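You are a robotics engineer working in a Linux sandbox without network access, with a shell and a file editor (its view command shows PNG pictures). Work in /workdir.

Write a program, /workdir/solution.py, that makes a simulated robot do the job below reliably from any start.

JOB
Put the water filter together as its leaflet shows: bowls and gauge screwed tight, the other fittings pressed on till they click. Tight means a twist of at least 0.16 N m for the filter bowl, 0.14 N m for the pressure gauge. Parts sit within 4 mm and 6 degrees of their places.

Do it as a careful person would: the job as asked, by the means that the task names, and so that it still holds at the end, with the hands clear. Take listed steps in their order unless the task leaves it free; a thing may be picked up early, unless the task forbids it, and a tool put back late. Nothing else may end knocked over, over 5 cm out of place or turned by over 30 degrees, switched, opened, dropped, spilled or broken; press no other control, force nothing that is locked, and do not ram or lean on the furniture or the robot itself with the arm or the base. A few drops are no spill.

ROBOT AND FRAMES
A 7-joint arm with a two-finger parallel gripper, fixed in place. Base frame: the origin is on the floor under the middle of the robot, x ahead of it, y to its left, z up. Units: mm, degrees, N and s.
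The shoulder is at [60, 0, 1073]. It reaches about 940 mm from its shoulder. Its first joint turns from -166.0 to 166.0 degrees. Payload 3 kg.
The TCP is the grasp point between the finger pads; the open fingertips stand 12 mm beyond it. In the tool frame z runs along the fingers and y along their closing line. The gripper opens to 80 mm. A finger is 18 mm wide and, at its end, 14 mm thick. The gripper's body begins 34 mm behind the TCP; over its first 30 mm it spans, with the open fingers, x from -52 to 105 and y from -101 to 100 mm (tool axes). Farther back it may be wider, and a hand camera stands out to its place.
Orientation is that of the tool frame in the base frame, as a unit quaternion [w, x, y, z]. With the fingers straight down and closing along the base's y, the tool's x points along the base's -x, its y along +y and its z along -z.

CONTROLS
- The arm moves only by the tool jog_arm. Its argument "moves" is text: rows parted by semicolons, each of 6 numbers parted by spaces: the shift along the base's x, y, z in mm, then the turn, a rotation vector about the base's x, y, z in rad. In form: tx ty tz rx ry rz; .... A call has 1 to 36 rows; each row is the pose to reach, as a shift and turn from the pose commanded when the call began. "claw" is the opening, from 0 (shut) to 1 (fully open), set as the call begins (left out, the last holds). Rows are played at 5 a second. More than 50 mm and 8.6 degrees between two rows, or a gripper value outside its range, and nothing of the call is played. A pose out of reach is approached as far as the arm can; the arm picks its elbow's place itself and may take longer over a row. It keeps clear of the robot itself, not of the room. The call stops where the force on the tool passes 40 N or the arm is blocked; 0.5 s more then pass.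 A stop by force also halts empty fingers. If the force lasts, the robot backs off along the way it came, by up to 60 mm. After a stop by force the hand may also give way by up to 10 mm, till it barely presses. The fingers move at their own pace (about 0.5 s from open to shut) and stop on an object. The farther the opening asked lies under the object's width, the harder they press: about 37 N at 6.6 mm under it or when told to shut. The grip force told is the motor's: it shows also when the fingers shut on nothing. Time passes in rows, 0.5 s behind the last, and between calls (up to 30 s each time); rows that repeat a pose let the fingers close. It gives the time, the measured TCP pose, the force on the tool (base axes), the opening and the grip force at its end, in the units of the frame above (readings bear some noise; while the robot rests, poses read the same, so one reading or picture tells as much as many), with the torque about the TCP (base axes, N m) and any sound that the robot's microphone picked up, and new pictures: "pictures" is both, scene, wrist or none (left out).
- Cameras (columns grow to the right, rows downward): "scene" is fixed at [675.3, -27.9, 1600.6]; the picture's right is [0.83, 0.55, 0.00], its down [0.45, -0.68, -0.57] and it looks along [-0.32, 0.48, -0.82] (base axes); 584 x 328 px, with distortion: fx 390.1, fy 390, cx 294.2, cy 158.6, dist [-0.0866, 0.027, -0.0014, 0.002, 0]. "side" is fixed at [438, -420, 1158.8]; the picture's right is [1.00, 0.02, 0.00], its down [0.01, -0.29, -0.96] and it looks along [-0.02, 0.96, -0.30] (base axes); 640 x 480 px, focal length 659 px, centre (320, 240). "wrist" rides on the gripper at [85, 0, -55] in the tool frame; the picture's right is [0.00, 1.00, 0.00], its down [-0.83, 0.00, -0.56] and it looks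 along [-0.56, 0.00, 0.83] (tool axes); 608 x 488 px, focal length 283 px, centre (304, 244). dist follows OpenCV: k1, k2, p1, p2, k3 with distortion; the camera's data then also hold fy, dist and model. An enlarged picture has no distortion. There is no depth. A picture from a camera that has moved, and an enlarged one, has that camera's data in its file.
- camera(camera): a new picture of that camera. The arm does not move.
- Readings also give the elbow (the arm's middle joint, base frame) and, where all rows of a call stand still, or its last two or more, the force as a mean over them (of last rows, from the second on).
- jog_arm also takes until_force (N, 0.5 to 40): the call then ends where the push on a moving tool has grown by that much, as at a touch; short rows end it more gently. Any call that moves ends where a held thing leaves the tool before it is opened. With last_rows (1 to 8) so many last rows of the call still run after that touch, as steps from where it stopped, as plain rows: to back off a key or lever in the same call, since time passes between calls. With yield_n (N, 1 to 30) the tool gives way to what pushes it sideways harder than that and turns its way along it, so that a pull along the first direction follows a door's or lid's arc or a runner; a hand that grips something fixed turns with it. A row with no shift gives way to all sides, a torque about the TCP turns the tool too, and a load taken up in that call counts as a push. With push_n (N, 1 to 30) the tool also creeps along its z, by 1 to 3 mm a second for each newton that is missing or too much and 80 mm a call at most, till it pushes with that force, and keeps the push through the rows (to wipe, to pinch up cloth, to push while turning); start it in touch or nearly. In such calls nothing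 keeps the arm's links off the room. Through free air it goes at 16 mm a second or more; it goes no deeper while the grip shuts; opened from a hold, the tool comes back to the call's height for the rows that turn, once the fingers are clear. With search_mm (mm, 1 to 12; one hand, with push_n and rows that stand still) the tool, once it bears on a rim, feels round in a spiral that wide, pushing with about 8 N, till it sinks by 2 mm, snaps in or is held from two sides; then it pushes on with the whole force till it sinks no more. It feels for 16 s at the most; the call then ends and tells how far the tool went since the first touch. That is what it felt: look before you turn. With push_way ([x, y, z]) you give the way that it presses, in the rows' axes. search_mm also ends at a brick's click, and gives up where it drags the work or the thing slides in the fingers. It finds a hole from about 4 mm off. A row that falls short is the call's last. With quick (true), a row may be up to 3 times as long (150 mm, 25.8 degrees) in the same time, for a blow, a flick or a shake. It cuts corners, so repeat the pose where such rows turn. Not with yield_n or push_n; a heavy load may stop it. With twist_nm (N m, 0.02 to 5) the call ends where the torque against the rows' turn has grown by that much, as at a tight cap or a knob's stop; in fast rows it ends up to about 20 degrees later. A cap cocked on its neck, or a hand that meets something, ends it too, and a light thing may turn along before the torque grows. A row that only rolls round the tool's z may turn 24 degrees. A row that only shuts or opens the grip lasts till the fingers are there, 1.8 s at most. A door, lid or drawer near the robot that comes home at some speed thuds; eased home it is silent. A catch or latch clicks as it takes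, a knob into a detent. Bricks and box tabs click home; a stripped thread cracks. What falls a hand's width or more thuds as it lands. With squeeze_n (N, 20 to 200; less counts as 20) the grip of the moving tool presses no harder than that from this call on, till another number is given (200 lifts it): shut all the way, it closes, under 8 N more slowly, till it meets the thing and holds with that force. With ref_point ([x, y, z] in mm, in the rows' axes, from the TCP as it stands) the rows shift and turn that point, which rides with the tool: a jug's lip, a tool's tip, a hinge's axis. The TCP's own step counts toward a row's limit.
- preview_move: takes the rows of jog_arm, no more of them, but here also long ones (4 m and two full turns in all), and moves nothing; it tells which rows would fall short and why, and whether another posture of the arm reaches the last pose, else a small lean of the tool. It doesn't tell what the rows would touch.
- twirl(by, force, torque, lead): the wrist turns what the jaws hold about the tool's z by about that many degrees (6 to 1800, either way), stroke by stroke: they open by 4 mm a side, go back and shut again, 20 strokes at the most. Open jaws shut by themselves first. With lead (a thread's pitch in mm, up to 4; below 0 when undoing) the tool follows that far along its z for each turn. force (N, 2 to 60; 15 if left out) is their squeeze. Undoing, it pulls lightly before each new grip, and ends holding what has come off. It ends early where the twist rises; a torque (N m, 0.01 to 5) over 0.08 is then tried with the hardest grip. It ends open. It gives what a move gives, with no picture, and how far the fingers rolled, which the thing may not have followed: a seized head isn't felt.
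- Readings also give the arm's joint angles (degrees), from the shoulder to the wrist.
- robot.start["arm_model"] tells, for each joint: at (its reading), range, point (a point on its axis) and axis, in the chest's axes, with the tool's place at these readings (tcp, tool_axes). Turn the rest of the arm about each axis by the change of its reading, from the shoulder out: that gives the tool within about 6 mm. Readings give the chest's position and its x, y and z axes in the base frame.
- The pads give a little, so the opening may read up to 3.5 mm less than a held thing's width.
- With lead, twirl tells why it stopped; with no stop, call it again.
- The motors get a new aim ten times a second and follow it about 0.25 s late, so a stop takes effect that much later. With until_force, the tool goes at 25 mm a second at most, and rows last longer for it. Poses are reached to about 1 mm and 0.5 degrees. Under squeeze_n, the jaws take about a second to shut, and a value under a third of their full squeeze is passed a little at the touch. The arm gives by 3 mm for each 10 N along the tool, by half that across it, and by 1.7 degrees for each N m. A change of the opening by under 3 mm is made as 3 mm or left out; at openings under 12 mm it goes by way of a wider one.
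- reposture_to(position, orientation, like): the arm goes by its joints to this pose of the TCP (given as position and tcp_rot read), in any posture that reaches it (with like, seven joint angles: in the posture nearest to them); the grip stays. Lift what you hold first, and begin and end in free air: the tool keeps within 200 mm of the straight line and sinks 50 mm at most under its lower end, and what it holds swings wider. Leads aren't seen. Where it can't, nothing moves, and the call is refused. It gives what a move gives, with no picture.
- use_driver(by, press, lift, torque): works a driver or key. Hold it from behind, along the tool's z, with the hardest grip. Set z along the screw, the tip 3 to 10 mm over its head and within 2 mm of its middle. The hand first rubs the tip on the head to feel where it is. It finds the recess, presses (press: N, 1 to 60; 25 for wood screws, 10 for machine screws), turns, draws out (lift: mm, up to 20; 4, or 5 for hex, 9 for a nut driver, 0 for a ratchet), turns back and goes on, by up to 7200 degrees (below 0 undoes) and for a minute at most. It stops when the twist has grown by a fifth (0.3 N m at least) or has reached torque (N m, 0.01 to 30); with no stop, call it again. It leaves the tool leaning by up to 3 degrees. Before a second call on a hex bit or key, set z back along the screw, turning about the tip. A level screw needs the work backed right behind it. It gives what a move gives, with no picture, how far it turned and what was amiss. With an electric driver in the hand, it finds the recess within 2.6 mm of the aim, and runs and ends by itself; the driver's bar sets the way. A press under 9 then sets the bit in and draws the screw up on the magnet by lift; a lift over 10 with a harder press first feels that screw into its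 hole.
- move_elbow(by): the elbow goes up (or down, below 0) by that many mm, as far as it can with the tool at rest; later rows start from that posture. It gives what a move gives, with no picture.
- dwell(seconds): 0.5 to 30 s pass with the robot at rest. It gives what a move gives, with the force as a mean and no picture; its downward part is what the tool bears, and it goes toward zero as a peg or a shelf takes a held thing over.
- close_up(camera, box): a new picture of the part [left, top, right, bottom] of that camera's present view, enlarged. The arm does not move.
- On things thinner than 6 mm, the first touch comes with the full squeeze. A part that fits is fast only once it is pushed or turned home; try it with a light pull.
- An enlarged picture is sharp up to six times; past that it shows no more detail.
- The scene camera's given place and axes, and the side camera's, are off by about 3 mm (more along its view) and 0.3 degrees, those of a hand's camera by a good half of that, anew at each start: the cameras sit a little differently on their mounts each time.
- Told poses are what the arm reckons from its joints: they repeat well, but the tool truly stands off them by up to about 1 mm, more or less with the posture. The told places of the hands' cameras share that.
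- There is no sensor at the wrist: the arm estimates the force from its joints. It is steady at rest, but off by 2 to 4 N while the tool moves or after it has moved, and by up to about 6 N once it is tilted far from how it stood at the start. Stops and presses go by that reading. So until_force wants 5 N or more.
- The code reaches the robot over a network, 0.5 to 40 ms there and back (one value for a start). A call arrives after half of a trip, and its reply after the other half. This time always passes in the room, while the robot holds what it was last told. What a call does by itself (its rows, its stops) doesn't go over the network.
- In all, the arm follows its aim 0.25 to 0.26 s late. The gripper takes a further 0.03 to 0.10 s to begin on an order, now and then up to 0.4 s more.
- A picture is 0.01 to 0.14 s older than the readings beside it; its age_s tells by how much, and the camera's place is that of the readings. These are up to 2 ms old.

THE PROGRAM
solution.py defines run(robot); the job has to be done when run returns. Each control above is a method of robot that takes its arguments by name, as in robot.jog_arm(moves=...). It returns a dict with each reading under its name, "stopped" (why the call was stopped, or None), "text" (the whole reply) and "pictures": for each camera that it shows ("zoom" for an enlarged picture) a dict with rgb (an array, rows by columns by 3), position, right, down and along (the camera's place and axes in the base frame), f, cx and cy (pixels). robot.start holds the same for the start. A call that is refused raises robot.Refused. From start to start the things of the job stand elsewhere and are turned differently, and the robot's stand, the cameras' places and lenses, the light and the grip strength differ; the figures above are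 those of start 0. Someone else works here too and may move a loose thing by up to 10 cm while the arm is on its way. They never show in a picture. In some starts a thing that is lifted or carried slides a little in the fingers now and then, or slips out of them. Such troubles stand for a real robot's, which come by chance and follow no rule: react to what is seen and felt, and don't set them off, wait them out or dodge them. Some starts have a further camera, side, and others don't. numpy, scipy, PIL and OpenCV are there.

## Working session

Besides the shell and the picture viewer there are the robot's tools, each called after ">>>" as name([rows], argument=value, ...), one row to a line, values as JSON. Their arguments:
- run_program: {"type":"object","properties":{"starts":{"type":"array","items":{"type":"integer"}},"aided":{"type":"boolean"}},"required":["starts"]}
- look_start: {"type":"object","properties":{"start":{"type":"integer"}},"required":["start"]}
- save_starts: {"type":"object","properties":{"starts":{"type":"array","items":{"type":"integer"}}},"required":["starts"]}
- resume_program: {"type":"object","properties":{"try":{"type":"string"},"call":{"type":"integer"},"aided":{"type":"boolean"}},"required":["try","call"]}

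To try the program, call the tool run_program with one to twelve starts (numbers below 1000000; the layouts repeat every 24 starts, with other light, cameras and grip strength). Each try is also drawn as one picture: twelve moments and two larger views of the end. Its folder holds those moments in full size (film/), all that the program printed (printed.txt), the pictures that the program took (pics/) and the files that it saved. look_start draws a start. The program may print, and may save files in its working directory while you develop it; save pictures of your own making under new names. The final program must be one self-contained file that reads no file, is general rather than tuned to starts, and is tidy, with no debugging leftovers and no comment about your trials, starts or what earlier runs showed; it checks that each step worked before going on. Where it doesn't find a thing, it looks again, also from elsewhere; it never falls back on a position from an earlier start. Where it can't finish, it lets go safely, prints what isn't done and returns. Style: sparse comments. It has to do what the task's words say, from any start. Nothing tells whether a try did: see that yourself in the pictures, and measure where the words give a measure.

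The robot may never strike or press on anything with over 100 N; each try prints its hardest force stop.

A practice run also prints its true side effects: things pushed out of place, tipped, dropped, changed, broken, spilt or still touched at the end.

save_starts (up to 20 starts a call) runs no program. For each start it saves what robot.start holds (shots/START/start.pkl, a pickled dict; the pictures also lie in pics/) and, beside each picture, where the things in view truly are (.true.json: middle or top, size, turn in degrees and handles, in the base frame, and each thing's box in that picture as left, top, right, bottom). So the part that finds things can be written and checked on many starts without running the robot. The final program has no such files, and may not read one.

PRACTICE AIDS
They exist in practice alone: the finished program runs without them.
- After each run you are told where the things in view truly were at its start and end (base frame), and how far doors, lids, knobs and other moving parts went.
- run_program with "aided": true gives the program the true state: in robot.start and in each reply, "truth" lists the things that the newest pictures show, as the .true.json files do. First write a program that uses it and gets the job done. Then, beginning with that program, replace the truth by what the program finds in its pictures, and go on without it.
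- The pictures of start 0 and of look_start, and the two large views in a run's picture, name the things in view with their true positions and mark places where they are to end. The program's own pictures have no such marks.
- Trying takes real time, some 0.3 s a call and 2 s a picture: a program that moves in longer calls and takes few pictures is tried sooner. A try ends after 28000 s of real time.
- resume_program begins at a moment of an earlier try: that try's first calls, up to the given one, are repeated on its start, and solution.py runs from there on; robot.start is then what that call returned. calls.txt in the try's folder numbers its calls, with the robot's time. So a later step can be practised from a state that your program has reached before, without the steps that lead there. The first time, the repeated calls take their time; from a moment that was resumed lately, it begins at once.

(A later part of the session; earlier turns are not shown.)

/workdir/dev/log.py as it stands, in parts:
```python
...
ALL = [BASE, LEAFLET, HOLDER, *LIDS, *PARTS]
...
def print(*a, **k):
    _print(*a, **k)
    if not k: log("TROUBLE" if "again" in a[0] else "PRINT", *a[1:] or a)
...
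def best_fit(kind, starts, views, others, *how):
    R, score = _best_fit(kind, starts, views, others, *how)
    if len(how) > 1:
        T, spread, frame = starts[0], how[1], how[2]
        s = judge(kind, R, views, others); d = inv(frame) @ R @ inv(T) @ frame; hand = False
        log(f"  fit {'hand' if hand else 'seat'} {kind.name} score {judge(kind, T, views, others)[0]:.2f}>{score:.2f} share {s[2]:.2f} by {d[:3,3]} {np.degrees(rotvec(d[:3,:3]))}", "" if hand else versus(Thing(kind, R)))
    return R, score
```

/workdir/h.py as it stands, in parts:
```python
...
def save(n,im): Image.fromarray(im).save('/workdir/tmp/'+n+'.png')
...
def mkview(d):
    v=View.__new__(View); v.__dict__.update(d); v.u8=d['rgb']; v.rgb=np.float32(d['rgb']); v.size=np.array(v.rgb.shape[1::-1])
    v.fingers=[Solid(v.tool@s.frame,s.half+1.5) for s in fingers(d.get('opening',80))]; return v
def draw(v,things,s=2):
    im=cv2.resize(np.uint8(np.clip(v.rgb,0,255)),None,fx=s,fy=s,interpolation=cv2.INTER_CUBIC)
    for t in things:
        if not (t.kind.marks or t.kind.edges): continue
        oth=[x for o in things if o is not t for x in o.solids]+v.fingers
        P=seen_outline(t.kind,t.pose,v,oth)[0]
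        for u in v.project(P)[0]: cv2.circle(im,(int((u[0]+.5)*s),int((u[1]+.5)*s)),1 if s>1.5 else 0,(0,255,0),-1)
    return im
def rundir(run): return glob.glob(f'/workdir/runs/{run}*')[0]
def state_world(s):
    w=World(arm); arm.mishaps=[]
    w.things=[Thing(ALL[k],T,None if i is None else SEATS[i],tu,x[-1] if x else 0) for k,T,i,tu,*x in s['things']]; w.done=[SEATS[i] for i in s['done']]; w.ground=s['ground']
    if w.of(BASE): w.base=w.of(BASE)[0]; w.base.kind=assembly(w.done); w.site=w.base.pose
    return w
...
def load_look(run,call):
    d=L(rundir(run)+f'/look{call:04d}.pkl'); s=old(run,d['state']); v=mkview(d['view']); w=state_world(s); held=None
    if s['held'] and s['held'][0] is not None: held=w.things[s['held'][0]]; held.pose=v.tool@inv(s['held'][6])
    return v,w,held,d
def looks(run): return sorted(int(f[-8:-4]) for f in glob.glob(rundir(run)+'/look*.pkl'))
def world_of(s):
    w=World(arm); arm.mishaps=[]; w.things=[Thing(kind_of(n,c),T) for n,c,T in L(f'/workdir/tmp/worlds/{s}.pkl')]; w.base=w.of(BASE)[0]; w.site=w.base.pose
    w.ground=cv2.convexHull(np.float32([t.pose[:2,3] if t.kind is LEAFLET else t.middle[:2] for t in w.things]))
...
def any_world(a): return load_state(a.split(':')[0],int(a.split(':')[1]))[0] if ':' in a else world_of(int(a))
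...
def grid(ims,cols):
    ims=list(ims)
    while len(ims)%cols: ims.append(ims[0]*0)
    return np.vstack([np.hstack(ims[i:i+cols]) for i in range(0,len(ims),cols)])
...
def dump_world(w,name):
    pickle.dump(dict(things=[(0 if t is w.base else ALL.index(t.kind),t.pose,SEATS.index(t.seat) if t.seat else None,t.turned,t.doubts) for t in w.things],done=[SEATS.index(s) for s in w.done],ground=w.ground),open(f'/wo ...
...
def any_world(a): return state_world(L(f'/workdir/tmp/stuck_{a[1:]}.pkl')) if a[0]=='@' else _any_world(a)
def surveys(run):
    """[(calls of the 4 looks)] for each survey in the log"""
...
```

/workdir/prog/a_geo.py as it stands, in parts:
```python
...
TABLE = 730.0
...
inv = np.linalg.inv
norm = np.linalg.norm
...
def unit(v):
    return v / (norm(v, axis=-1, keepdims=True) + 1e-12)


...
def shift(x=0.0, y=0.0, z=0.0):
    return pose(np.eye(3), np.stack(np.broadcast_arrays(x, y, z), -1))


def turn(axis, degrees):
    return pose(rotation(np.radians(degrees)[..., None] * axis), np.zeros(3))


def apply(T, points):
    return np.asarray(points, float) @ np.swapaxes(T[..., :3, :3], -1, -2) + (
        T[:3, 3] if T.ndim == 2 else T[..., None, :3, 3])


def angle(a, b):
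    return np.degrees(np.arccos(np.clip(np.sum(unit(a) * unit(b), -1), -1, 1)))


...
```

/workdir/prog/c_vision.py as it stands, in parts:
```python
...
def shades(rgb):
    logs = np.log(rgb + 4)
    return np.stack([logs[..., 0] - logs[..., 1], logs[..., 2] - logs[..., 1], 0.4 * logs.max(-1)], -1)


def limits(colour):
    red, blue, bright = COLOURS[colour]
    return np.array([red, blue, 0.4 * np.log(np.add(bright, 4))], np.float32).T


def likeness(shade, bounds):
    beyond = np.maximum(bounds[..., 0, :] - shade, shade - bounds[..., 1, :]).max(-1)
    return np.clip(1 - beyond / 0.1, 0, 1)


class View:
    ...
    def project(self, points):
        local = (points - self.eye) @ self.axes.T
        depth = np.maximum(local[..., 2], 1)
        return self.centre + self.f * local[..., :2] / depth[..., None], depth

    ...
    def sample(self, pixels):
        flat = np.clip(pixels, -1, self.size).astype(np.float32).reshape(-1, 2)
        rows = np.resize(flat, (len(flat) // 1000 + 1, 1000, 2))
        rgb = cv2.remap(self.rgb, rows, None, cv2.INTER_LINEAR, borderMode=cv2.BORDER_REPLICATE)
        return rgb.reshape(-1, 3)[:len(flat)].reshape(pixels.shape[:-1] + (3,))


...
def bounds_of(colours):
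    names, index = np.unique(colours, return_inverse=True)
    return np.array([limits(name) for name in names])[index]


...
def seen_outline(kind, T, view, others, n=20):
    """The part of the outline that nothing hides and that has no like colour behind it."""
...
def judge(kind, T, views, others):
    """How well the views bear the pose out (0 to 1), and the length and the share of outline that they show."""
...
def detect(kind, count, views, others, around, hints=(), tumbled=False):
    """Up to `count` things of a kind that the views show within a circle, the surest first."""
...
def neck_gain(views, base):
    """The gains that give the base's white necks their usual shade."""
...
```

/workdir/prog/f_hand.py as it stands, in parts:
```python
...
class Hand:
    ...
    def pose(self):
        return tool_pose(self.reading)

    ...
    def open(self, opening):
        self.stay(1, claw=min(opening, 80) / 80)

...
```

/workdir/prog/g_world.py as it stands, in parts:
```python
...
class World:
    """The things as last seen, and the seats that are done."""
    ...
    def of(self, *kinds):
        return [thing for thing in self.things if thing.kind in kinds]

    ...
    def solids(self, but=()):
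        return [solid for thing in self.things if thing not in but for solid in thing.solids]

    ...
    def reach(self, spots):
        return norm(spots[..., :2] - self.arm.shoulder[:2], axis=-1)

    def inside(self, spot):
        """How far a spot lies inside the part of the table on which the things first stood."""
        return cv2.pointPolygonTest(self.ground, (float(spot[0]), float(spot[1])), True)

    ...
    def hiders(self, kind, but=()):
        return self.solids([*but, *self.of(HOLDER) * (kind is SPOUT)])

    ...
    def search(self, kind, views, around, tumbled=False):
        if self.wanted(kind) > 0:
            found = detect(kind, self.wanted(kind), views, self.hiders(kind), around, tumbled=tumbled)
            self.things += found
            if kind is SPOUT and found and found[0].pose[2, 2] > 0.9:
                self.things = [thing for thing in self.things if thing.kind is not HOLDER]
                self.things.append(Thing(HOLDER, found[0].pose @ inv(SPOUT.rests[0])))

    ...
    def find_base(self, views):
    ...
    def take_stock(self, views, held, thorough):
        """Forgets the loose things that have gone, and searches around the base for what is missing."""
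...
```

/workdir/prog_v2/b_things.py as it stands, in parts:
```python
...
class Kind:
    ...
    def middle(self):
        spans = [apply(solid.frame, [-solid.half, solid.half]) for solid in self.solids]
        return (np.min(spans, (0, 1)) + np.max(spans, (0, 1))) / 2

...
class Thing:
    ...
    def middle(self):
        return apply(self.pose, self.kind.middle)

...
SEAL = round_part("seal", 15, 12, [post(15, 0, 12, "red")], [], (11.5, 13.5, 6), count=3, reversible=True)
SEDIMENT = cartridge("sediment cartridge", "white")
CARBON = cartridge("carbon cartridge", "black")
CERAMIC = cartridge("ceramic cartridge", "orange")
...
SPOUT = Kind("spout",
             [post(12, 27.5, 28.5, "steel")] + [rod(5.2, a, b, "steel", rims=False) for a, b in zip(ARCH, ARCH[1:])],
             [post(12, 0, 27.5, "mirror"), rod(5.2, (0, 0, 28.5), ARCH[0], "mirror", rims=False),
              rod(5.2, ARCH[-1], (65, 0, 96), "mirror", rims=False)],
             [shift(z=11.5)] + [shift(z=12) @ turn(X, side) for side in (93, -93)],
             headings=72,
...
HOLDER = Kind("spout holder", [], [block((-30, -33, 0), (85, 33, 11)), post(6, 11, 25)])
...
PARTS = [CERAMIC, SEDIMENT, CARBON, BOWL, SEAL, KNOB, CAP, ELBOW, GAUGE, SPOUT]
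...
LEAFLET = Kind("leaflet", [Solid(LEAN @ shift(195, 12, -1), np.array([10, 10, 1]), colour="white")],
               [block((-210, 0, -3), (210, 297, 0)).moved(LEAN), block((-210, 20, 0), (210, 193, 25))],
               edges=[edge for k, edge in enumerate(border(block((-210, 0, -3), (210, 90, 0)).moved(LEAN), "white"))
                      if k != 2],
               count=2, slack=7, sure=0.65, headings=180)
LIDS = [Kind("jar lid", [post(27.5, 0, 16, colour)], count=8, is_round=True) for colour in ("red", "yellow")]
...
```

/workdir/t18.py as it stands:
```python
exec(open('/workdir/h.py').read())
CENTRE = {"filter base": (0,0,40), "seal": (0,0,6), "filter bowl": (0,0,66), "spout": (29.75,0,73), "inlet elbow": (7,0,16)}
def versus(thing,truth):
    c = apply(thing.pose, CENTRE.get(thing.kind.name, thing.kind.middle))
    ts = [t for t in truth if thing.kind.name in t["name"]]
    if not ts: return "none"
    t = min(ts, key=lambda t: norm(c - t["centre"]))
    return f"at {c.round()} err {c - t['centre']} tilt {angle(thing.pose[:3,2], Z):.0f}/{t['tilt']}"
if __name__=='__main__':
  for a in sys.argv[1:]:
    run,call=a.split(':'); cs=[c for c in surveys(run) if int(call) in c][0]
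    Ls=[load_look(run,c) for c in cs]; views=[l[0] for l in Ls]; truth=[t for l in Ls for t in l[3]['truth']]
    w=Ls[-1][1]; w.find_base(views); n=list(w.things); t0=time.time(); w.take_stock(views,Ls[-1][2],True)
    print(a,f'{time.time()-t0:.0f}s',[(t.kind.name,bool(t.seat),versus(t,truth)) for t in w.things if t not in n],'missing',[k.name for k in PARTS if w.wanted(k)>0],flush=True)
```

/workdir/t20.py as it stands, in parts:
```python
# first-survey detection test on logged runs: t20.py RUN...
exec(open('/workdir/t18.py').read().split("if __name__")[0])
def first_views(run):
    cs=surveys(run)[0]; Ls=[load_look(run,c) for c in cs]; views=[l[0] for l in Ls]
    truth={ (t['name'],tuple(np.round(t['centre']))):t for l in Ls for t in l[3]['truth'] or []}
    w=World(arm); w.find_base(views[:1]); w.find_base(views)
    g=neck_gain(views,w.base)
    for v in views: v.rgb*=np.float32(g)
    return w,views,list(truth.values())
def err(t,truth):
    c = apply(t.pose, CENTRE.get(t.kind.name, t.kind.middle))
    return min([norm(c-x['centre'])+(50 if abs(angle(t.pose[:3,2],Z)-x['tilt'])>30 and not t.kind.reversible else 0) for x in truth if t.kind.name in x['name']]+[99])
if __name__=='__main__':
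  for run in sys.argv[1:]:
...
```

```bash
cd /workdir && head -c 2500 runs/035_start76/log.txt | cut -c1-150; grep -a TROUBLE runs/035_start76/log.txt | head -8; echo; for r in 030_start77 030_start80 022_start52 022_start60; do echo $r; grep -a "TROUBLE" runs/$r/log.txt | head -4 | cut -c1-120; done
cat > tmp/a.py <<'EOF'
exec(open('/workdir/t20.py').read().split("if __name__")[0])
ims=[]
for run in ['035_start76','030_start77']:
    w,views,truth=first_views(run); print(run,[ (t['name'],t['tilt']) for t in truth if 'cap' in t['name']])
    ims+=[cv2.resize(np.uint8(np.clip(v.rgb,0,255)),None,fx=1,fy=1) for v in views[1:4]]
save('a',grid(ims,3))
EOF
python3 tmp/a.py
```

```text
[0] call 0 cpu 0
survey
    #1 t0.8 n1 {'claw': 1.0} p[353.0, 434.6, 1083.5] F[0.1, 0.0, 0.0] Tz0.01 w80.0 g0 q[56, -4, 0, 122, 0, 62, 56] 
    #2 t1.7 n2 {'pictures': 'none'} p[353.1, 434.6, 1083.5] F[0.0, 0.0, 0.0] Tz0.01 w80.0 g0 q[56, -4, 0, 122, 0, 62, 56] 
    #3 t1.7 n1 {'camera': 'wrist'} p[353.1, 434.6, 1083.5] F[0.0, 0.0, 0.0] Tz0.01 w80.0 g0 q[56, -4, 0, 122, 0, 62, 56] 
  PREVIEW would fall short: row 28, 29, 30, 31, 32, 33, 34 (row 28: the arm would meet the robot's body; short by 1.0 mm and 80.0 degrees; another pos
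    #5 t3.9 n1 {'position': [353.09999999999997, 434.5, 1110.0], 'orientation': [np.float64(5.4067812407598555e-17), np.float64(-0.46938354760844386),
    #6 t9.6 n26 {} p[319.6, 470.6, 1095.9] F[-1.5, -1.0, -0.9] Tz-0.03 w80.0 g0 q[66, -14, -6, 142, -29, 21, -141] 
    #7 t10.6 n2 {'pictures': 'wrist'} p[319.8, 470.4, 1095.9] F[-1.5, -1.2, -0.7] Tz-0.02 w80.0 g0 q[66, -14, -6, 142, -29, 21, -141] 
    #9 t14.6 n9 {} p[102.2, 578.3, 1097.3] F[-2.2, 0.4, -0.9] Tz-0.16 w80.0 g0 q[79, -7, 7, 134, -24, 22, -144] 
    #10 t15.5 n2 {'pictures': 'wrist'} p[102.5, 578.4, 1097.4] F[-2.6, 0.3, -1.1] Tz-0.19 w80.0 g0 q[79, -7, 7, 134, -23, 22, -144] 
    #12 t18.8 n12 {} p[456.1, 405.1, 1097.0] F[-1.6, -0.2, -1.6] Tz0.01 w80.0 g0 q[60, -10, -15, 136, -30, 22, -140] 
    #13 t19.7 n2 {'pictures': 'wrist'} p[455.8, 405.5, 1097.0] F[-1.5, -0.2, -1.6] Tz0.01 w80.0 g0 q[60, -10, -15, 136, -30, 22, -140] 
    #15 t21.9 n8 {} p[258.5, 433.6, 1100.0] F[-0.8, -0.2, -0.9] Tz0.08 w80.0 g0 q[70, -26, -5, 152, -28, 24, -141] 
    #16 t22.9 n2 {'pictures': 'wrist'} p[259.1, 433.8, 1100.1] F[-0.8, -0.2, -0.7] Tz0.08 w80.0 g0 q[70, -26, -5, 152, -28, 24, -141] 
TROUBLE not to be seen: filter bowl
[1] call 16 cpu 61
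    #17 t54.0 n3 {} p[259.1, 433.8, 1100.1] F[-0.8, -0.2, -0.6] Tz0.06 w80.0 g0 q[70, -26, -5, 152, -28, 24, -141] 
    #18 t54.8 n1 {'claw': 1.0} p[259.1, 433.8, 1100.1] F[-0.8, -0.2, -0.7] Tz0.05 w80.0 g0 q[70, -26, -5, 152, -28, 24, -141] 
    #19 t58.8 n1 {'position': [258.50205723362143, 433.11640980891826, 1110.0], 'orientation': [np.float64(5.1537326483247005e-17), np.float64(-0.5399
TROUBLE not to be seen: filter bowl
TROUBLE not to be seen: filter bowl
TROUBLE not to be seen: filter bowl
TROUBLE PROVOKED drop of filter bowl at row 2/22 z 78

030_start77
TROUBLE stopped in row 1: the force on the tool passed its limit at 40 N (the readings are from after the stop); the com
TROUBLE the drain cap isn't where it was
030_start80
TROUBLE the arm fell short
TROUBLE PROVOKED drop of filter bowl at row 2/16 z 142
TROUBLE PROVOKED drop of filter bowl at row 5/36 z 82
TROUBLE PROVOKED drop of inlet elbow at row 8/25 z 68
022_start52
TROUBLE not to be seen: filter bowl
TROUBLE no room for the hand at the filter bowl
TROUBLE the filter bowl isn't where it was
TROUBLE the inlet elbow wasn't caught
022_start60
TROUBLE not to be seen: spout
TROUBLE stopped in row 18: the held thing left the tool; the commanded pose is now the measured one
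TROUBLE stopped in row 15: the held thing left the tool; the commanded pose is now the measured one
TROUBLE stopped in row 5: the held thing left the tool; the commanded pose is now the measured oneTraceback (most recent call last):
  File "/workdir/tmp/a.py", line 1, in <module>
    exec(open('/workdir/t20.py').read().split("if __name__")[0])
    ~~~~^^^^^^^^^^^^^^^^^^^^^^^^^^^^^^^^^^^^^^^^^^^^^^^^^^^^^^^^
  File "<string>", line 2
    exec(open('/workdir/t18.py').read().split("
                                              ^
SyntaxError: unterminated string literal (detected at line 2)
```

View /workdir/tmp/a.png

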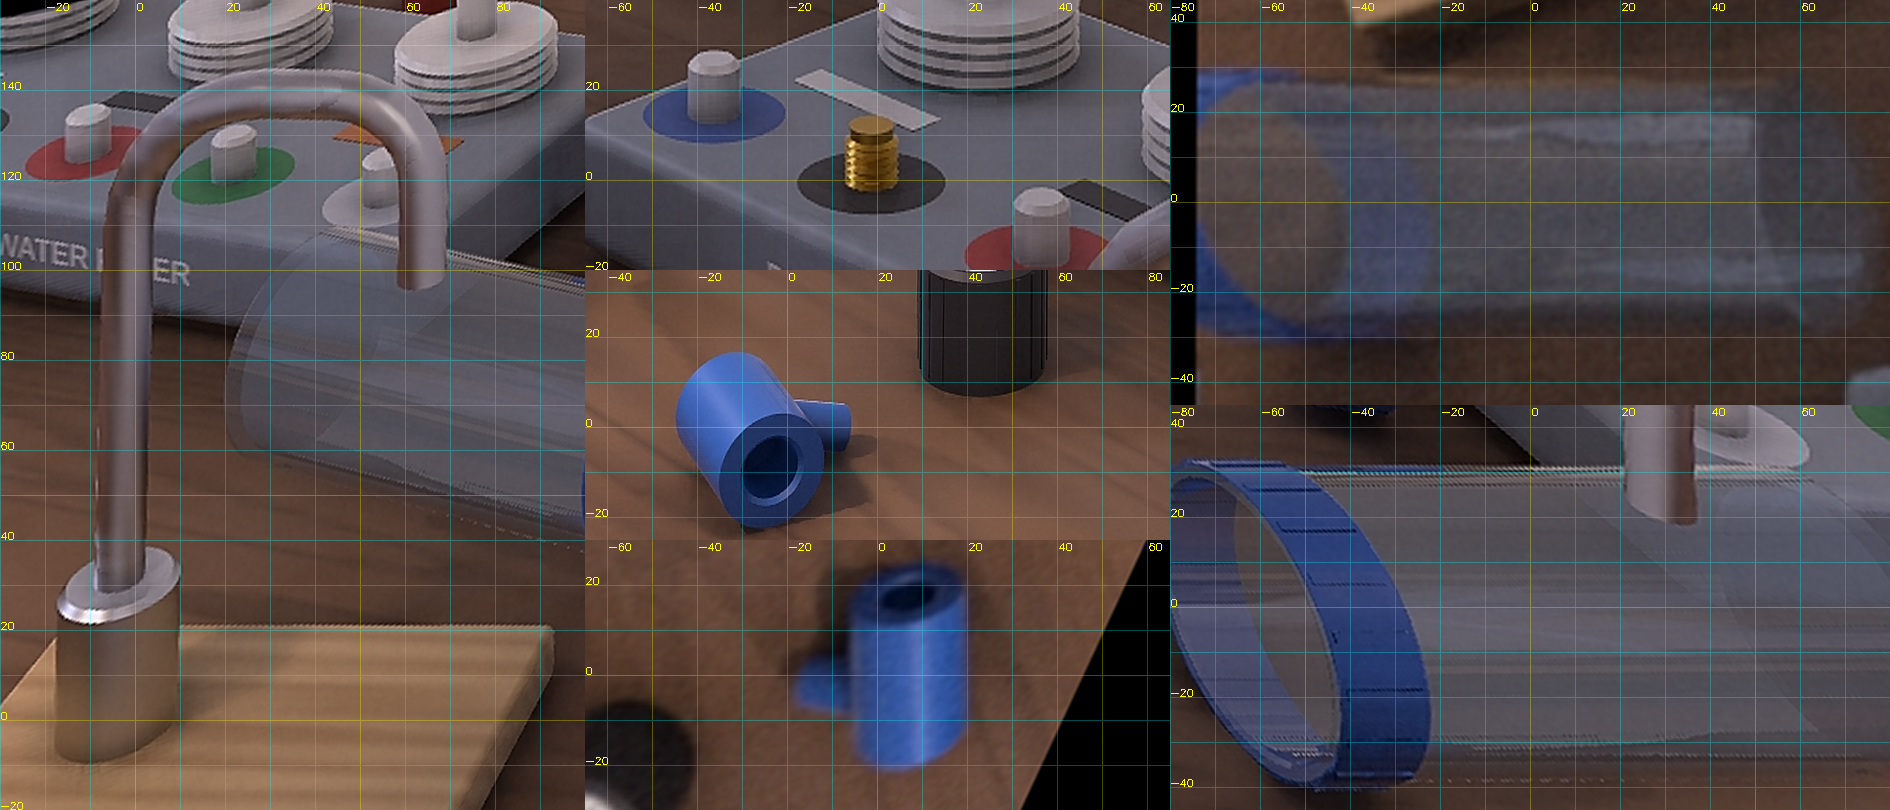

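```bash
cd /workdir && python3 - <<'EOF'
t18=open('t18.py').read().split("if __name__")[0]
t20=open('t20.py').read().split("if __name__")[0].split('\n',2)[2]
open('h2.py','w').write(t18+t20)
EOF
cat > tmp/a.py <<'EOF'
exec(open('/workdir/h2.py').read())
ims=[]
for run in ['035_start76','030_start77']:
    w,views,truth=first_views(run); print(run,surveys(run)[0],[ (t['name'],t['tilt']) for t in truth if 'cap' in t['name']])
    ims+=[cv2.resize(np.uint8(np.clip(v.rgb,0,255)),None,fx=1,fy=1) for v in views[1:4]]
save('a',grid(ims,3))
EOF
python3 tmp/a.py
```

```text
Traceback (most recent call last):
  File "<stdin>", line 2, in <module>
IndexError: list index out of range
Traceback (most recent call last):
  File "/workdir/tmp/a.py", line 1, in <module>
    exec(open('/workdir/h2.py').read())
         ~~~~^^^^^^^^^^^^^^^^^^
FileNotFoundError: [Errno 2] No such file or directory: '/workdir/h2.py'
```

View /workdir/tmp/a.png

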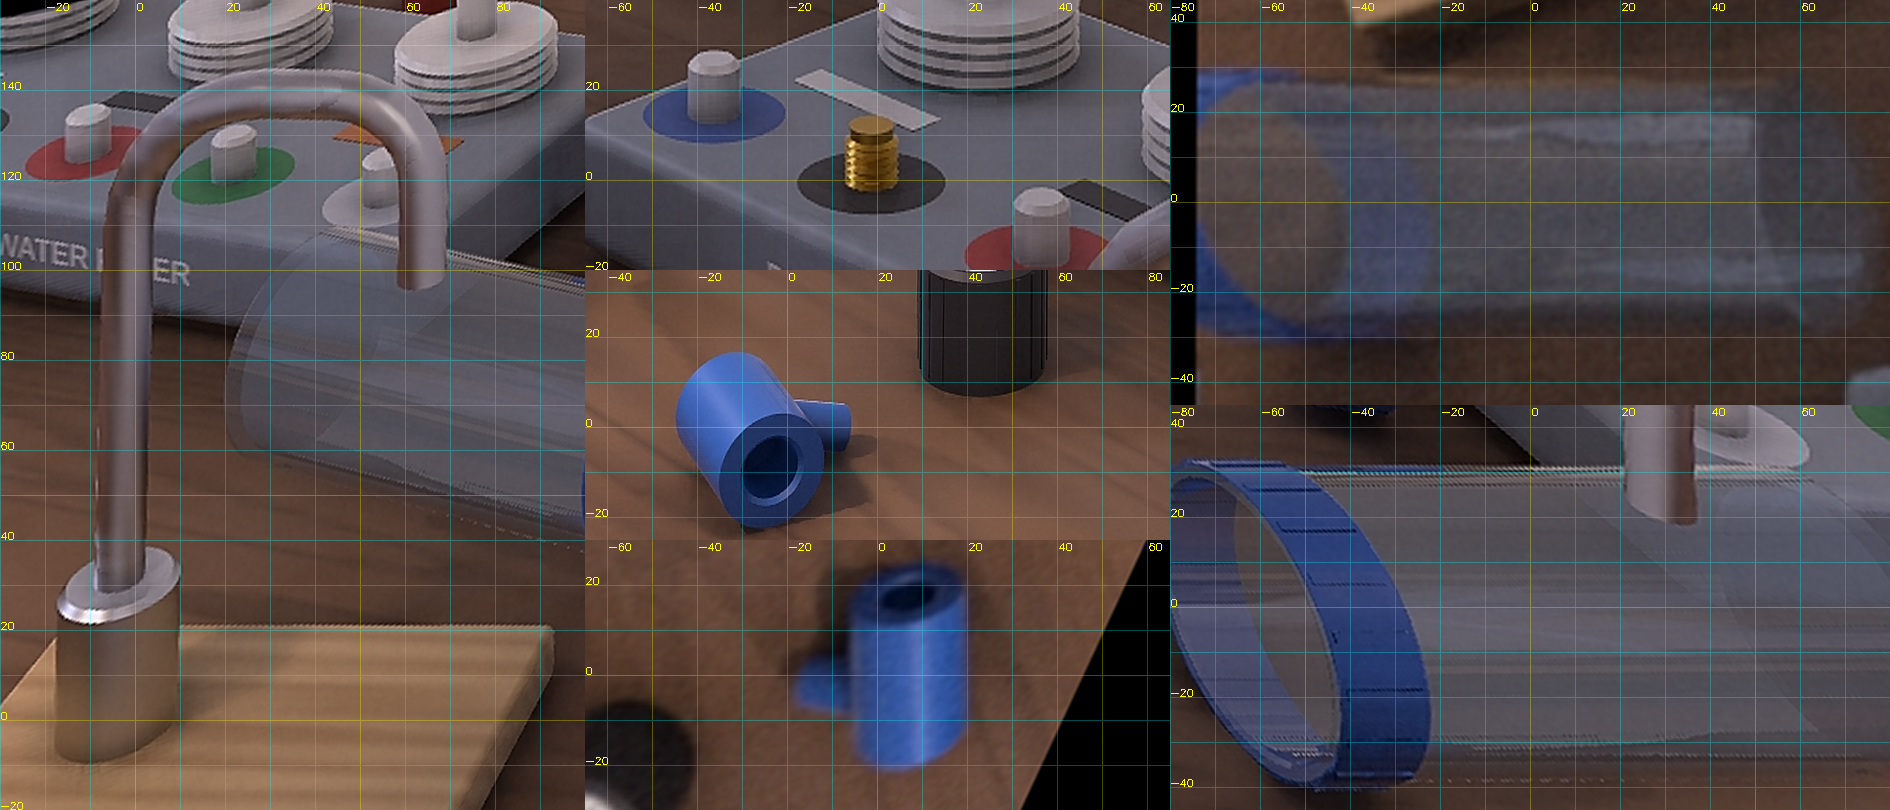

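```bash
cd /workdir && cat > h2.py <<'EOF'
exec(open('/workdir/h.py').read())
CENTRE = {"filter base": (0,0,40), "seal": (0,0,6), "filter bowl": (0,0,66), "spout": (29.75,0,73), "inlet elbow": (7,0,16)}
def versus(thing,truth):
    c = apply(thing.pose, CENTRE.get(thing.kind.name, thing.kind.middle))
    ts = [t for t in truth if thing.kind.name in t["name"]]
    if not ts: return "none"
    t = min(ts, key=lambda t: norm(c - t["centre"]))
    return f"at {c.round()} err {c - t['centre']} tilt {angle(thing.pose[:3,2], Z):.0f}/{t['tilt']}"
def first_views(run):
    cs=surveys(run)[0]; Ls=[load_look(run,c) for c in cs]; views=[l[0] for l in Ls]
    truth={ (t['name'],tuple(np.round(t['centre']))):t for l in Ls for t in l[3]['truth'] or []}
    w=World(arm); w.find_base(views[:1]); w.find_base(views)
    g=neck_gain(views,w.base)
    for v in views: v.rgb*=np.float32(g)
    return w,views,list(truth.values())
def err(t,truth):
    c = apply(t.pose, CENTRE.get(t.kind.name, t.kind.middle))
    return min([norm(c-x['centre'])+(50 if abs(angle(t.pose[:3,2],Z)-x['tilt'])>30 and not t.kind.reversible else 0) for x in truth if t.kind.name in x['name']]+[99])
EOF
rm tmp/a.png; python3 tmp/a.py
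```

```text
035_start76 [7, 10, 13, 16] [('drain cap', 0)]
030_start77 [5, 7, 9, 11] [('drain cap', 0)]
```

View /workdir/tmp/a.png

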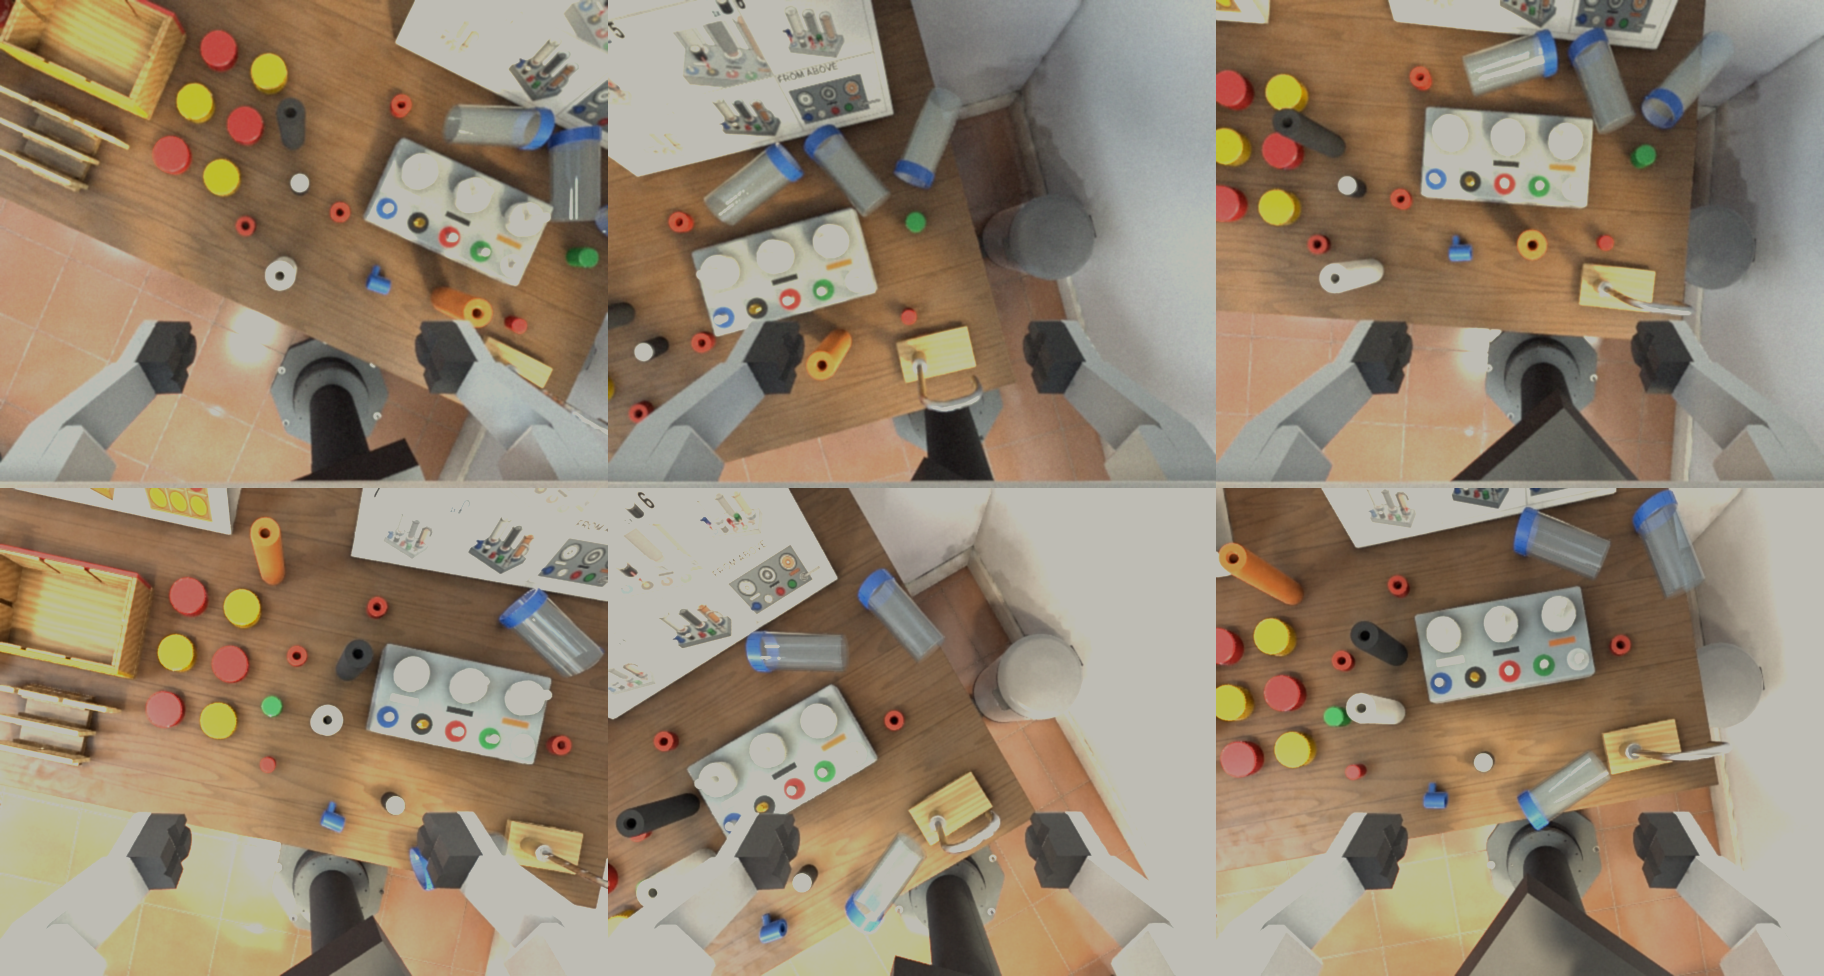

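```bash
cd /workdir && ls runs/035_start76/pics | head -12; ls runs/035_start76/pics | wc -l; ls runs/035_start76/look*.pkl | wc -l; ls runs/035_start76/look*.pkl | head -8 | tr '\n' ' '; ls runs/022_start52/pics | head -6; python3 -c "
import pickle
d=pickle.load(open('runs/035_start76/look0007.pkl','rb')); print(d['state']['gain'], d['view'].keys())
d=pickle.load(open('runs/035_start76/look0016.pkl','rb')); print(d['state']['gain'])"
```

```text
000_scene.json
000_scene.png
000_side.json
000_side.png
000_wrist.json
000_wrist.png
003_zoom.json
003_zoom.png
008_wrist.json
008_wrist.png
011_wrist.json
011_wrist.png
208
100
runs/035_start76/look0007.pkl runs/035_start76/look0010.pkl runs/035_start76/look0013.pkl runs/035_start76/look0016.pkl runs/035_start76/look0022.pkl runs/035_start76/look0025.pkl runs/035_start76/look0028.pkl runs/035_start76/look0031.pkl 000_scene.json
000_scene.png
000_side.json
000_side.png
000_wrist.json
000_wrist.png
[1.45760119 1.54932904 1.4435792 ] dict_keys(['rgb', 'axes', 'eye', 'f', 'centre', 'size', 'tool', 'opening'])
[1.45760119 1.54932904 1.4435792 ]
```

```bash
cd /workdir && python3 - <<'EOF'
s=open('h.py').read()
s=s.replace("v=mkview(d['view']); w=state_world(s); held=None","""v=mkview(d['view']); w=state_world(s); held=None
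    ps=[p for p in sorted(glob.glob(rundir(run)+'/pics/*_wrist.png'),key=lambda p:int(os.path.basename(p).split('_')[0])) if '/000_' not in p]; ls=looks(run)
    if len(ps)==len(ls):
        rgb=cv2.GaussianBlur(np.float32(Image.open(ps[ls.index(call)]).convert('RGB'))*np.float32(s['gain']),(0,0),0.6)
        assert np.abs(np.clip(rgb,0,255)-v.rgb).mean()<2
        v.rgb=rgb""")
open('h.py','w').write(s)
open('t20.py','w').write('''# first-survey detection test on logged runs: t20.py RUN...
exec(open('/workdir/h2.py').read())
for run in sys.argv[1:]:
    try: w,views,truth=first_views(run)
    except Exception as e: print(run,'n/a',repr(e)[:50]); continue
    t0=time.time(); w.take_stock(views,None,False); out=[]
    for k in PARTS:
        f=w.of(k); sc=[judge(k,t.pose,views,w.hiders(k,[t]))[0] for t in f]; e=[err(t,truth) for t in f]
        if min(sc+[1])<0.55 or max(e+[0])>7 or len(f)<k.count: out.append(k.name[:3]+k.name[-2:]+' '+','.join(f'{a:.2f}'[1:]+(f'!{x:.0f}' if x>7 else '') for a,x in zip(sc,e))+('MISS' if len(f)<k.count else ''))
    dump_world(w,run)
    print(run,f'{time.time()-t0:.0f}s','L',len(w.of(LEAFLET)),' '.join(out),flush=True)
''')
EOF
export OMP_NUM_THREADS=1; echo 022_start51 022_start52 022_start60 028_start67 030_start77 030_start80 035_start75 035_start76 028_start63 037_start90| xargs -n 1 -P 2 python3 t20.py
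```

```text
022_start51 64s L 1 cerge .46 filwl .92,.74,.51
022_start52 65s L 1 filwl .91,.85MISS
022_start60 64s L 2 spout MISS
028_start67 63s L 1 cerge .44 carge .54
030_start77 62s L 2 
030_start80 64s L 2 
035_start75 58s L 1 filwl .95,.72MISS
035_start76 59s L 1 filwl .89,.86MISS
028_start63 62s L 2 filwl .79,.68,.54
037_start90 63s L 2 filwl .66,.63,.53
```

```bash
cd /workdir && cat > tmp/a.py <<'EOF'
exec(open('/workdir/h2.py').read())
def crop(v,p,r=70,s=2.2):
    u=v.project(np.array(p,float))[0].round().astype(int); im=np.pad(np.uint8(np.clip(v.rgb,0,255)),((400,400),(400,400),(0,0)))
    u=np.clip(u,-300,900)+400
    return cv2.resize(im[u[1]-r:u[1]+r,u[0]-r:u[0]+r],None,fx=s,fy=s,interpolation=cv2.INTER_CUBIC)
ims=[]
for run,name in [('022_start51','ceramic'),('028_start67','ceramic'),('022_start60','filter spout')]:
    w,views,truth=first_views(run); t=[t for t in truth if name in t['name']][0]
    ims+=[crop(v,t['centre']) for v in views]
    if name=='ceramic':
        w=any_world('@'+run); th=w.of(CERAMIC)[0]
        for v in views:
            P,o,l,c=seen_outline(CERAMIC,th.pose,v,w.solids([th])+v.fingers)
            if not len(P): continue
            sl=np.maximum(1.2,1.6*v.project(P)[1]/v.f)[:,None]
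            i,ou=(shades(v.sample(v.project(P+sd*sl*o)[0])) for sd in (-1,1))
            b=bounds_of(c); print(run,len(P),'inner',np.round(np.median(i,0),2).tolist(),'outer',np.round(np.median(ou,0),2).tolist(),'like',likeness(i,b).mean().round(2),likeness(ou,b).mean().round(2),'contrast',np.minimum(1,norm(i-ou,axis=1)/.16).mean().round(2))
print(limits('orange').round(2).tolist())
save('a',grid(ims,4))
EOF
python3 tmp/a.py
```

```text
022_start51 80 inner [0.3499999940395355, -0.550000011920929, 2.140000104904175] outer [0.3199999928474426, -0.3199999928474426, 1.9900000095367432] like 0.52 0.13 contrast 0.93
022_start51 80 inner [0.28999999165534973, -0.47999998927116394, 2.1500000953674316] outer [0.3499999940395355, -0.38999998569488525, 2.009999990463257] like 0.23 0.34 contrast 0.9
022_start51 56 inner [0.5400000214576721, -0.5799999833106995, 2.130000114440918] outer [0.30000001192092896, -0.25, 1.9600000381469727] like 0.7 0.07 contrast 0.99
022_start51 80 inner [0.3700000047683716, -0.6100000143051147, 2.140000104904175] outer [0.36000001430511475, -0.3499999940395355, 1.9800000190734863] like 0.51 0.2 contrast 0.9
028_start67 80 inner [0.30000001192092896, -0.46000000834465027, 2.240000009536743] outer [0.3400000035762787, -0.30000001192092896, 2.059999942779541] like 0.41 0.08 contrast 1.0
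028_start67 80 inner [0.3199999928474426, -0.44999998807907104, 2.200000047683716] outer [0.3499999940395355, -0.3199999928474426, 2.009999990463257] like 0.39 0.17 contrast 1.0
028_start67 7 inner [0.6600000262260437, -0.5699999928474426, 1.9700000286102295] outer [0.27000001072883606, -0.17000000178813934, 2.0799999237060547] like 1.0 0.0 contrast 1.0
028_start67 80 inner [0.3400000035762787, -0.47999998927116394, 2.200000047683716] outer [0.3100000023841858, -0.25, 2.0399999618530273] like 0.52 0.04 contrast 1.0
[[0.4000000059604645, -1.0, 1.690000057220459], [0.7200000286102295, -0.4399999976158142, 2.759999990463257]]
```

View /workdir/tmp/a.png

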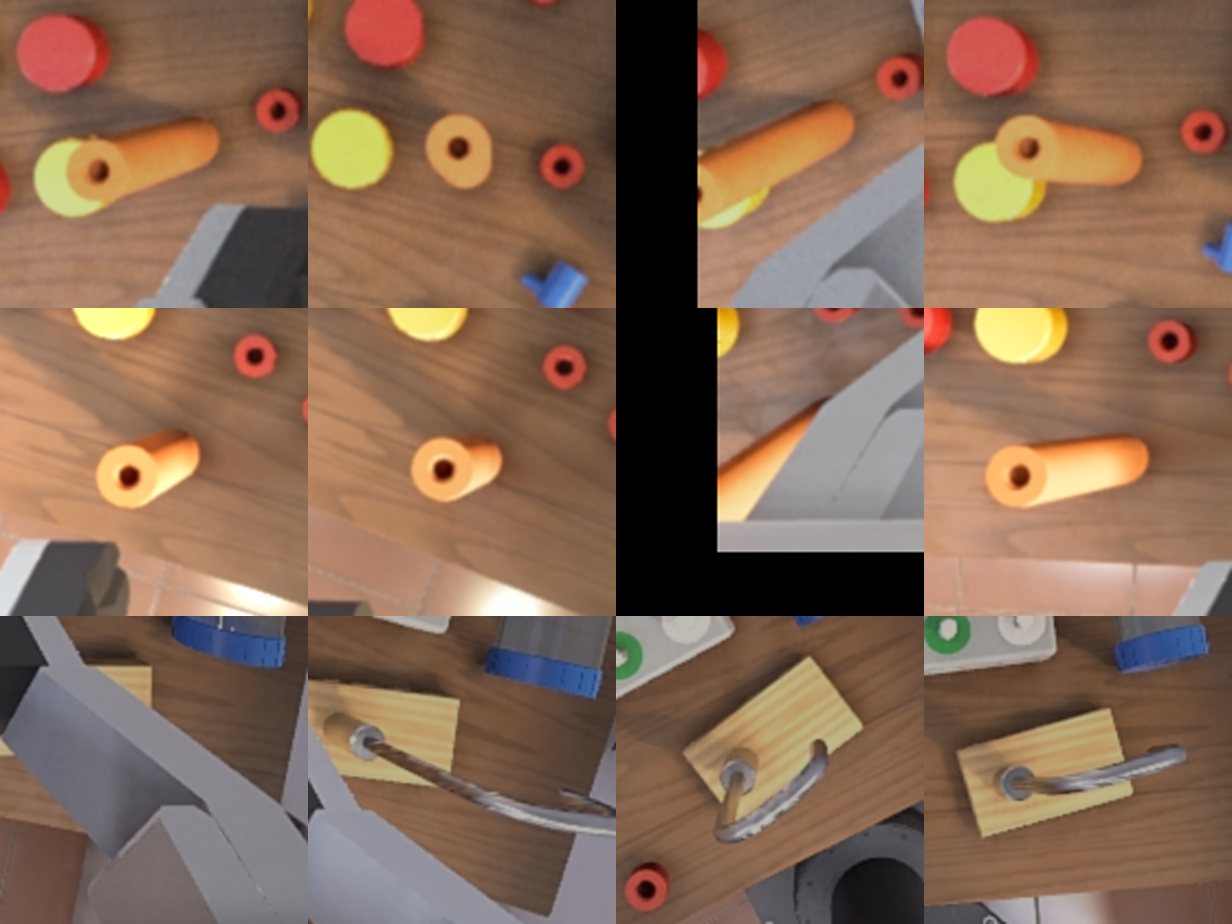

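```bash
cd /workdir && cat > bench_make.py <<'EOF'
# caches first surveys with true-fitted worlds: tmp/bench/RUN.pkl
exec(open('/workdir/h2.py').read())
os.makedirs('tmp/bench',exist_ok=True)
for run in sys.argv[1:]:
    w,views,truth=first_views(run); middle=w.base.pose[:2,3]
    w.search(LEAFLET, views, (middle + 450 * unit(middle - arm.shoulder[:2]), 700))
    for k in LIDS: w.search(k,views,(middle,520))
    seen=[]
    for k in PARTS:
        for t in truth:
            if k.name in t['name'] and 'holder' not in t['name'] and not any(a is k and norm(np.subtract(t['centre'],c))<15 for a,c in seen):
                seen.append((k,t['centre'])); c=np.array(CENTRE.get(k.name,k.middle),float); starts=[]
                for r in k.rests:
                    if abs(angle(r[:3,2],Z)-t['tilt'])<30:
                        for h in range(0,1 if k.is_round and abs(r[2,2])>.9 else 360,10):
                            T=turn(Z,h)@r; p=apply(T,c); starts.append(shift(t['centre'][0]-p[0],t['centre'][1]-p[1],TABLE)@T)
                oth=w.hiders(k); starts.sort(key=lambda T:-judge(k,T,views,oth)[0])
                T,s=best_fit(k,starts[:3],views,oth,5); w.things.append(Thing(k,T))
                if k is SPOUT: w.things.append(Thing(HOLDER,T@inv(SPOUT.rests[0])))
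    w.ground=cv2.convexHull(np.float32([t.pose[:2,3] if t.kind is LEAFLET else t.middle[:2] for t in w.things]))
    st=dict(things=[(0 if t is w.base else ALL.index(t.kind),t.pose,None,0,0) for t in w.things],done=[],ground=w.ground)
    vs=[{**{k:x for k,x in v.__dict__.items() if k not in('fingers','u8')},'rgb':np.float16(v.rgb)} for v in views]
    pickle.dump((st,vs),open(f'tmp/bench/{run}.pkl','wb'))
    print(run,len(w.of(*PARTS)),[f'{t.kind.name} {err(t,truth):.0f}' for t in w.of(*PARTS) if err(t,truth)>8],flush=True)
EOF
export OMP_NUM_THREADS=1; R=$(cd runs; ls -d 022* 028* 030* 035* 037*); time (echo $R | xargs -n 4 -P 2 python3 bench_make.py | tr '\n' ';')
```

```text
022_start49 14 [];022_start55 14 [];022_start51 14 [];022_start56 14 [];022_start52 14 [];022_start57 14 [];022_start54 14 [];022_start58 14 [];022_start59 14 [];028_start67 14 [];022_start60 14 [];028_start68 14 [];028_start50 14 [];028_start70 14 [];028_start63 14 [];030_start72 14 [];030_start73 14 [];030_start81 14 [];030_start77 14 [];035_start75 14 [];030_start78 14 [];035_start76 14 [];030_start80 14 [];035_start79 14 [];035_start82 14 [];037_start86 14 [];035_start83 14 [];037_start88 14 [];035_start84 14 [];037_start89 14 [];037_start85 14 [];037_start90 14 [];037_start93 14 [];037_start95 14 [];
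real	4m13.595s
user	7m51.963s
sys	0m2.880s
```

```bash
cd /workdir && cat > bench.py <<'EOF'
# bench.py KINDS(comma) [python code]: true/false scores over cached first surveys
exec(open('/workdir/h2.py').read())
from multiprocessing import Pool
if len(sys.argv)>2: exec(sys.argv[2])
def load_bench(f):
    st,vs=L(f); return state_world(st),[mkview(d) for d in vs]
def one(a):
    f,name=a; k=globals()[name]; w,views=load_bench(f); around=(w.base.pose[:2,3],520); true=w.of(k)
    later=w.of(*PARTS[PARTS.index(k):],HOLDER); t0=time.time()
    found=detect(k,k.count,views,w.solids(later),around); dt=time.time()-t0
    miss=sum(not any(norm(t.middle-x.middle)<8 and (k.reversible and abs(t.pose[:3,2]@x.pose[:3,2])>.9 or t.pose[:3,2]@x.pose[:3,2]>.9) for x in found) for t in true)
    ts=min(judge(k,t.pose,views,w.solids([x for x in later if x.kind is not k or x is t]))[0] for t in true)
    sure=k.sure; k.sure=0; oth=w.solids(w.of(HOLDER)*(k is SPOUT)); fs=detect(k,2,views,oth,around); k.sure=sure
    return os.path.basename(f)[9:-4],miss,ts,max([judge(k,x.pose,views,oth)[0] for x in fs]+[0]),dt
if __name__=='__main__':
    fs=sorted(glob.glob('tmp/bench/*.pkl'))
    for name in sys.argv[1].split(','):
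        with Pool(2) as p: r=p.map(one,[(f,name) for f in fs],1)
        print(name,f'{np.mean([x[4] for x in r]):.1f}s miss',[x[0] for x in r if x[1]],'| true',' '.join(f'{x[0]}:{x[2]:.2f}' for x in sorted(r,key=lambda x:x[2])[:4]),f'med {np.median([x[2] for x in r]):.2f} | false',' '.join(f'{x[0]}:{x[3]:.2f}' for x in sorted(r,key=lambda x:-x[3])[:4]),f'med {np.median([x[3] for x in r]):.2f}',flush=True)
EOF
export OMP_NUM_THREADS=1; (python3 bench.py CERAMIC,BOWL,SPOUT,CARBON,SEDIMENT,SEAL,KNOB,CAP,ELBOW,GAUGE > tmp/bench0.txt 2>&1 &) ; sleep 575; cat tmp/bench0.txt
```

```text
CERAMIC 1.8s miss [] | true 67:0.44 51:0.46 84:0.66 85:0.66 med 0.91 | false 88:0.41 77:0.40 67:0.35 95:0.34 med 0.01
BOWL 6.1s miss ['52', '75', '76'] | true 75:0.40 51:0.51 63:0.54 67:0.55 med 0.68 | false 72:0.35 73:0.32 52:0.30 77:0.30 med 0.00
```

```bash
cd /workdir && sleep 570; cat tmp/bench0.txt | tail -n +4
```

```text
(no output)
```

```bash
cd /workdir && sleep 500; cat tmp/bench0.txt | tail -n +3; pgrep -f bench.py | wc -l
```

```text
SPOUT 25.2s miss ['60'] | true 95:0.61 67:0.62 70:0.62 79:0.64 med 0.68 | false 54:0.46 51:0.40 84:0.40 56:0.39 med 0.36
CARBON 3.6s miss [] | true 67:0.54 75:0.55 57:0.63 52:0.65 med 0.79 | false 50:0.86 95:0.83 86:0.61 84:0.46 med 0.30
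SEDIMENT 3.9s miss [] | true 93:0.64 54:0.76 76:0.78 84:0.78 med 0.85 | false 51:0.61 59:0.60 93:0.58 76:0.57 med 0.29
SEAL 2.2s miss [] | true 93:0.79 80:0.87 57:0.89 63:0.92 med 0.97 | false 75:0.48 93:0.48 68:0.47 72:0.47 med 0.14
3
```

```bash
cd /workdir && sleep 200; cat tmp/bench0.txt | tail -n +7; cat >> h2.py <<'EOF'
def crop(v,p,r=70,s=2.2,things=()):
    im=draw(v,things,s) if things else cv2.resize(np.uint8(np.clip(v.rgb,0,255)),None,fx=s,fy=s,interpolation=cv2.INTER_CUBIC)
    u=(np.clip(v.project(np.array(p,float))[0],-200,800)*s).round().astype(int)+1000; im=np.pad(im,((1000,1500),(1000,1500),(0,0))); r=int(r*s)
    return im[u[1]-r:u[1]+r,u[0]-r:u[0]+r]
def load_bench(f):
    st,vs=L(f if '/' in f else glob.glob(f'/workdir/tmp/bench/*start{f}.pkl')[0]); return state_world(st),[mkview(d) for d in vs]
EOF
sed -i '/^def load_bench/,+1d' bench.py
cat > tmp/a.py <<'EOF'
exec(open('/workdir/h2.py').read())
ims=[]
for s,k in [('50',CARBON),('95',CARBON),('86',CARBON),('51',SEDIMENT),('59',SEDIMENT),('93',SEDIMENT),('75',SEAL),('68',SEAL)]:
    w,views=load_bench(s); oth=w.solids(); t=detect(k,1,views,oth,(w.base.pose[:2,3],520))[0]
    js=[judge(k,t.pose,[v],oth) for v in views]
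    print(s,k.name,'reach',int(w.reach(t.middle)),'inside',int(w.inside(t.middle)),'base frame',apply(inv(w.base.pose),t.middle).round(),np.round(judge(k,t.pose,views,oth),2).tolist(),'true',np.round(judge(k,w.of(k)[0].pose,views,w.solids(w.of(k)[:1])),2).tolist())
    ims.append(crop(views[int(np.argmax([j[1] for j in js]))],t.middle,things=[t]))
save('a',grid(ims,4))
EOF
OMP_NUM_THREADS=1 python3 tmp/a.py
```

```text
KNOB 2.0s miss [] | true 88:0.67 93:0.78 63:0.86 90:0.88 med 0.95 | false 81:0.09 58:0.08 76:0.08 56:0.07 med 0.01
CAP 2.8s miss [] | true 50:0.57 80:0.66 85:0.73 56:0.81 med 0.95 | false 59:0.40 81:0.39 57:0.39 75:0.38 med 0.28
50 carbon cartridge reach 1003 inside -283 base frame [-294. -317.   19.] [0.86, 85.43, 0.32] true [0.87, 513.8, 2.78]
95 carbon cartridge reach 1103 inside -265 base frame [-63. 371.  19.] [0.83, 102.48, 0.38] true [0.81, 741.04, 3.56]
86 carbon cartridge reach 146 inside -275 base frame [  94. -495.   19.] [0.61, 265.0, 1.0] true [0.79, 699.4, 3.36]
51 sediment cartridge reach 1083 inside -129 base frame [-453.  184.   19.] [0.57, 272.4, 1.08] true [0.93, 511.03, 3.0]Traceback (most recent call last):
  File "/workdir/tmp/a.py", line 4, in <module>
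    w,views=load_bench(s); oth=w.solids(); t=detect(k,1,views,oth,(w.base.pose[:2,3],520))[0]
                                             ~~~~~~~~~~~~~~~~~~~~~~~~~~~~~~~~~~~~~~~~~~~~~^^^
IndexError: list index out of range
```

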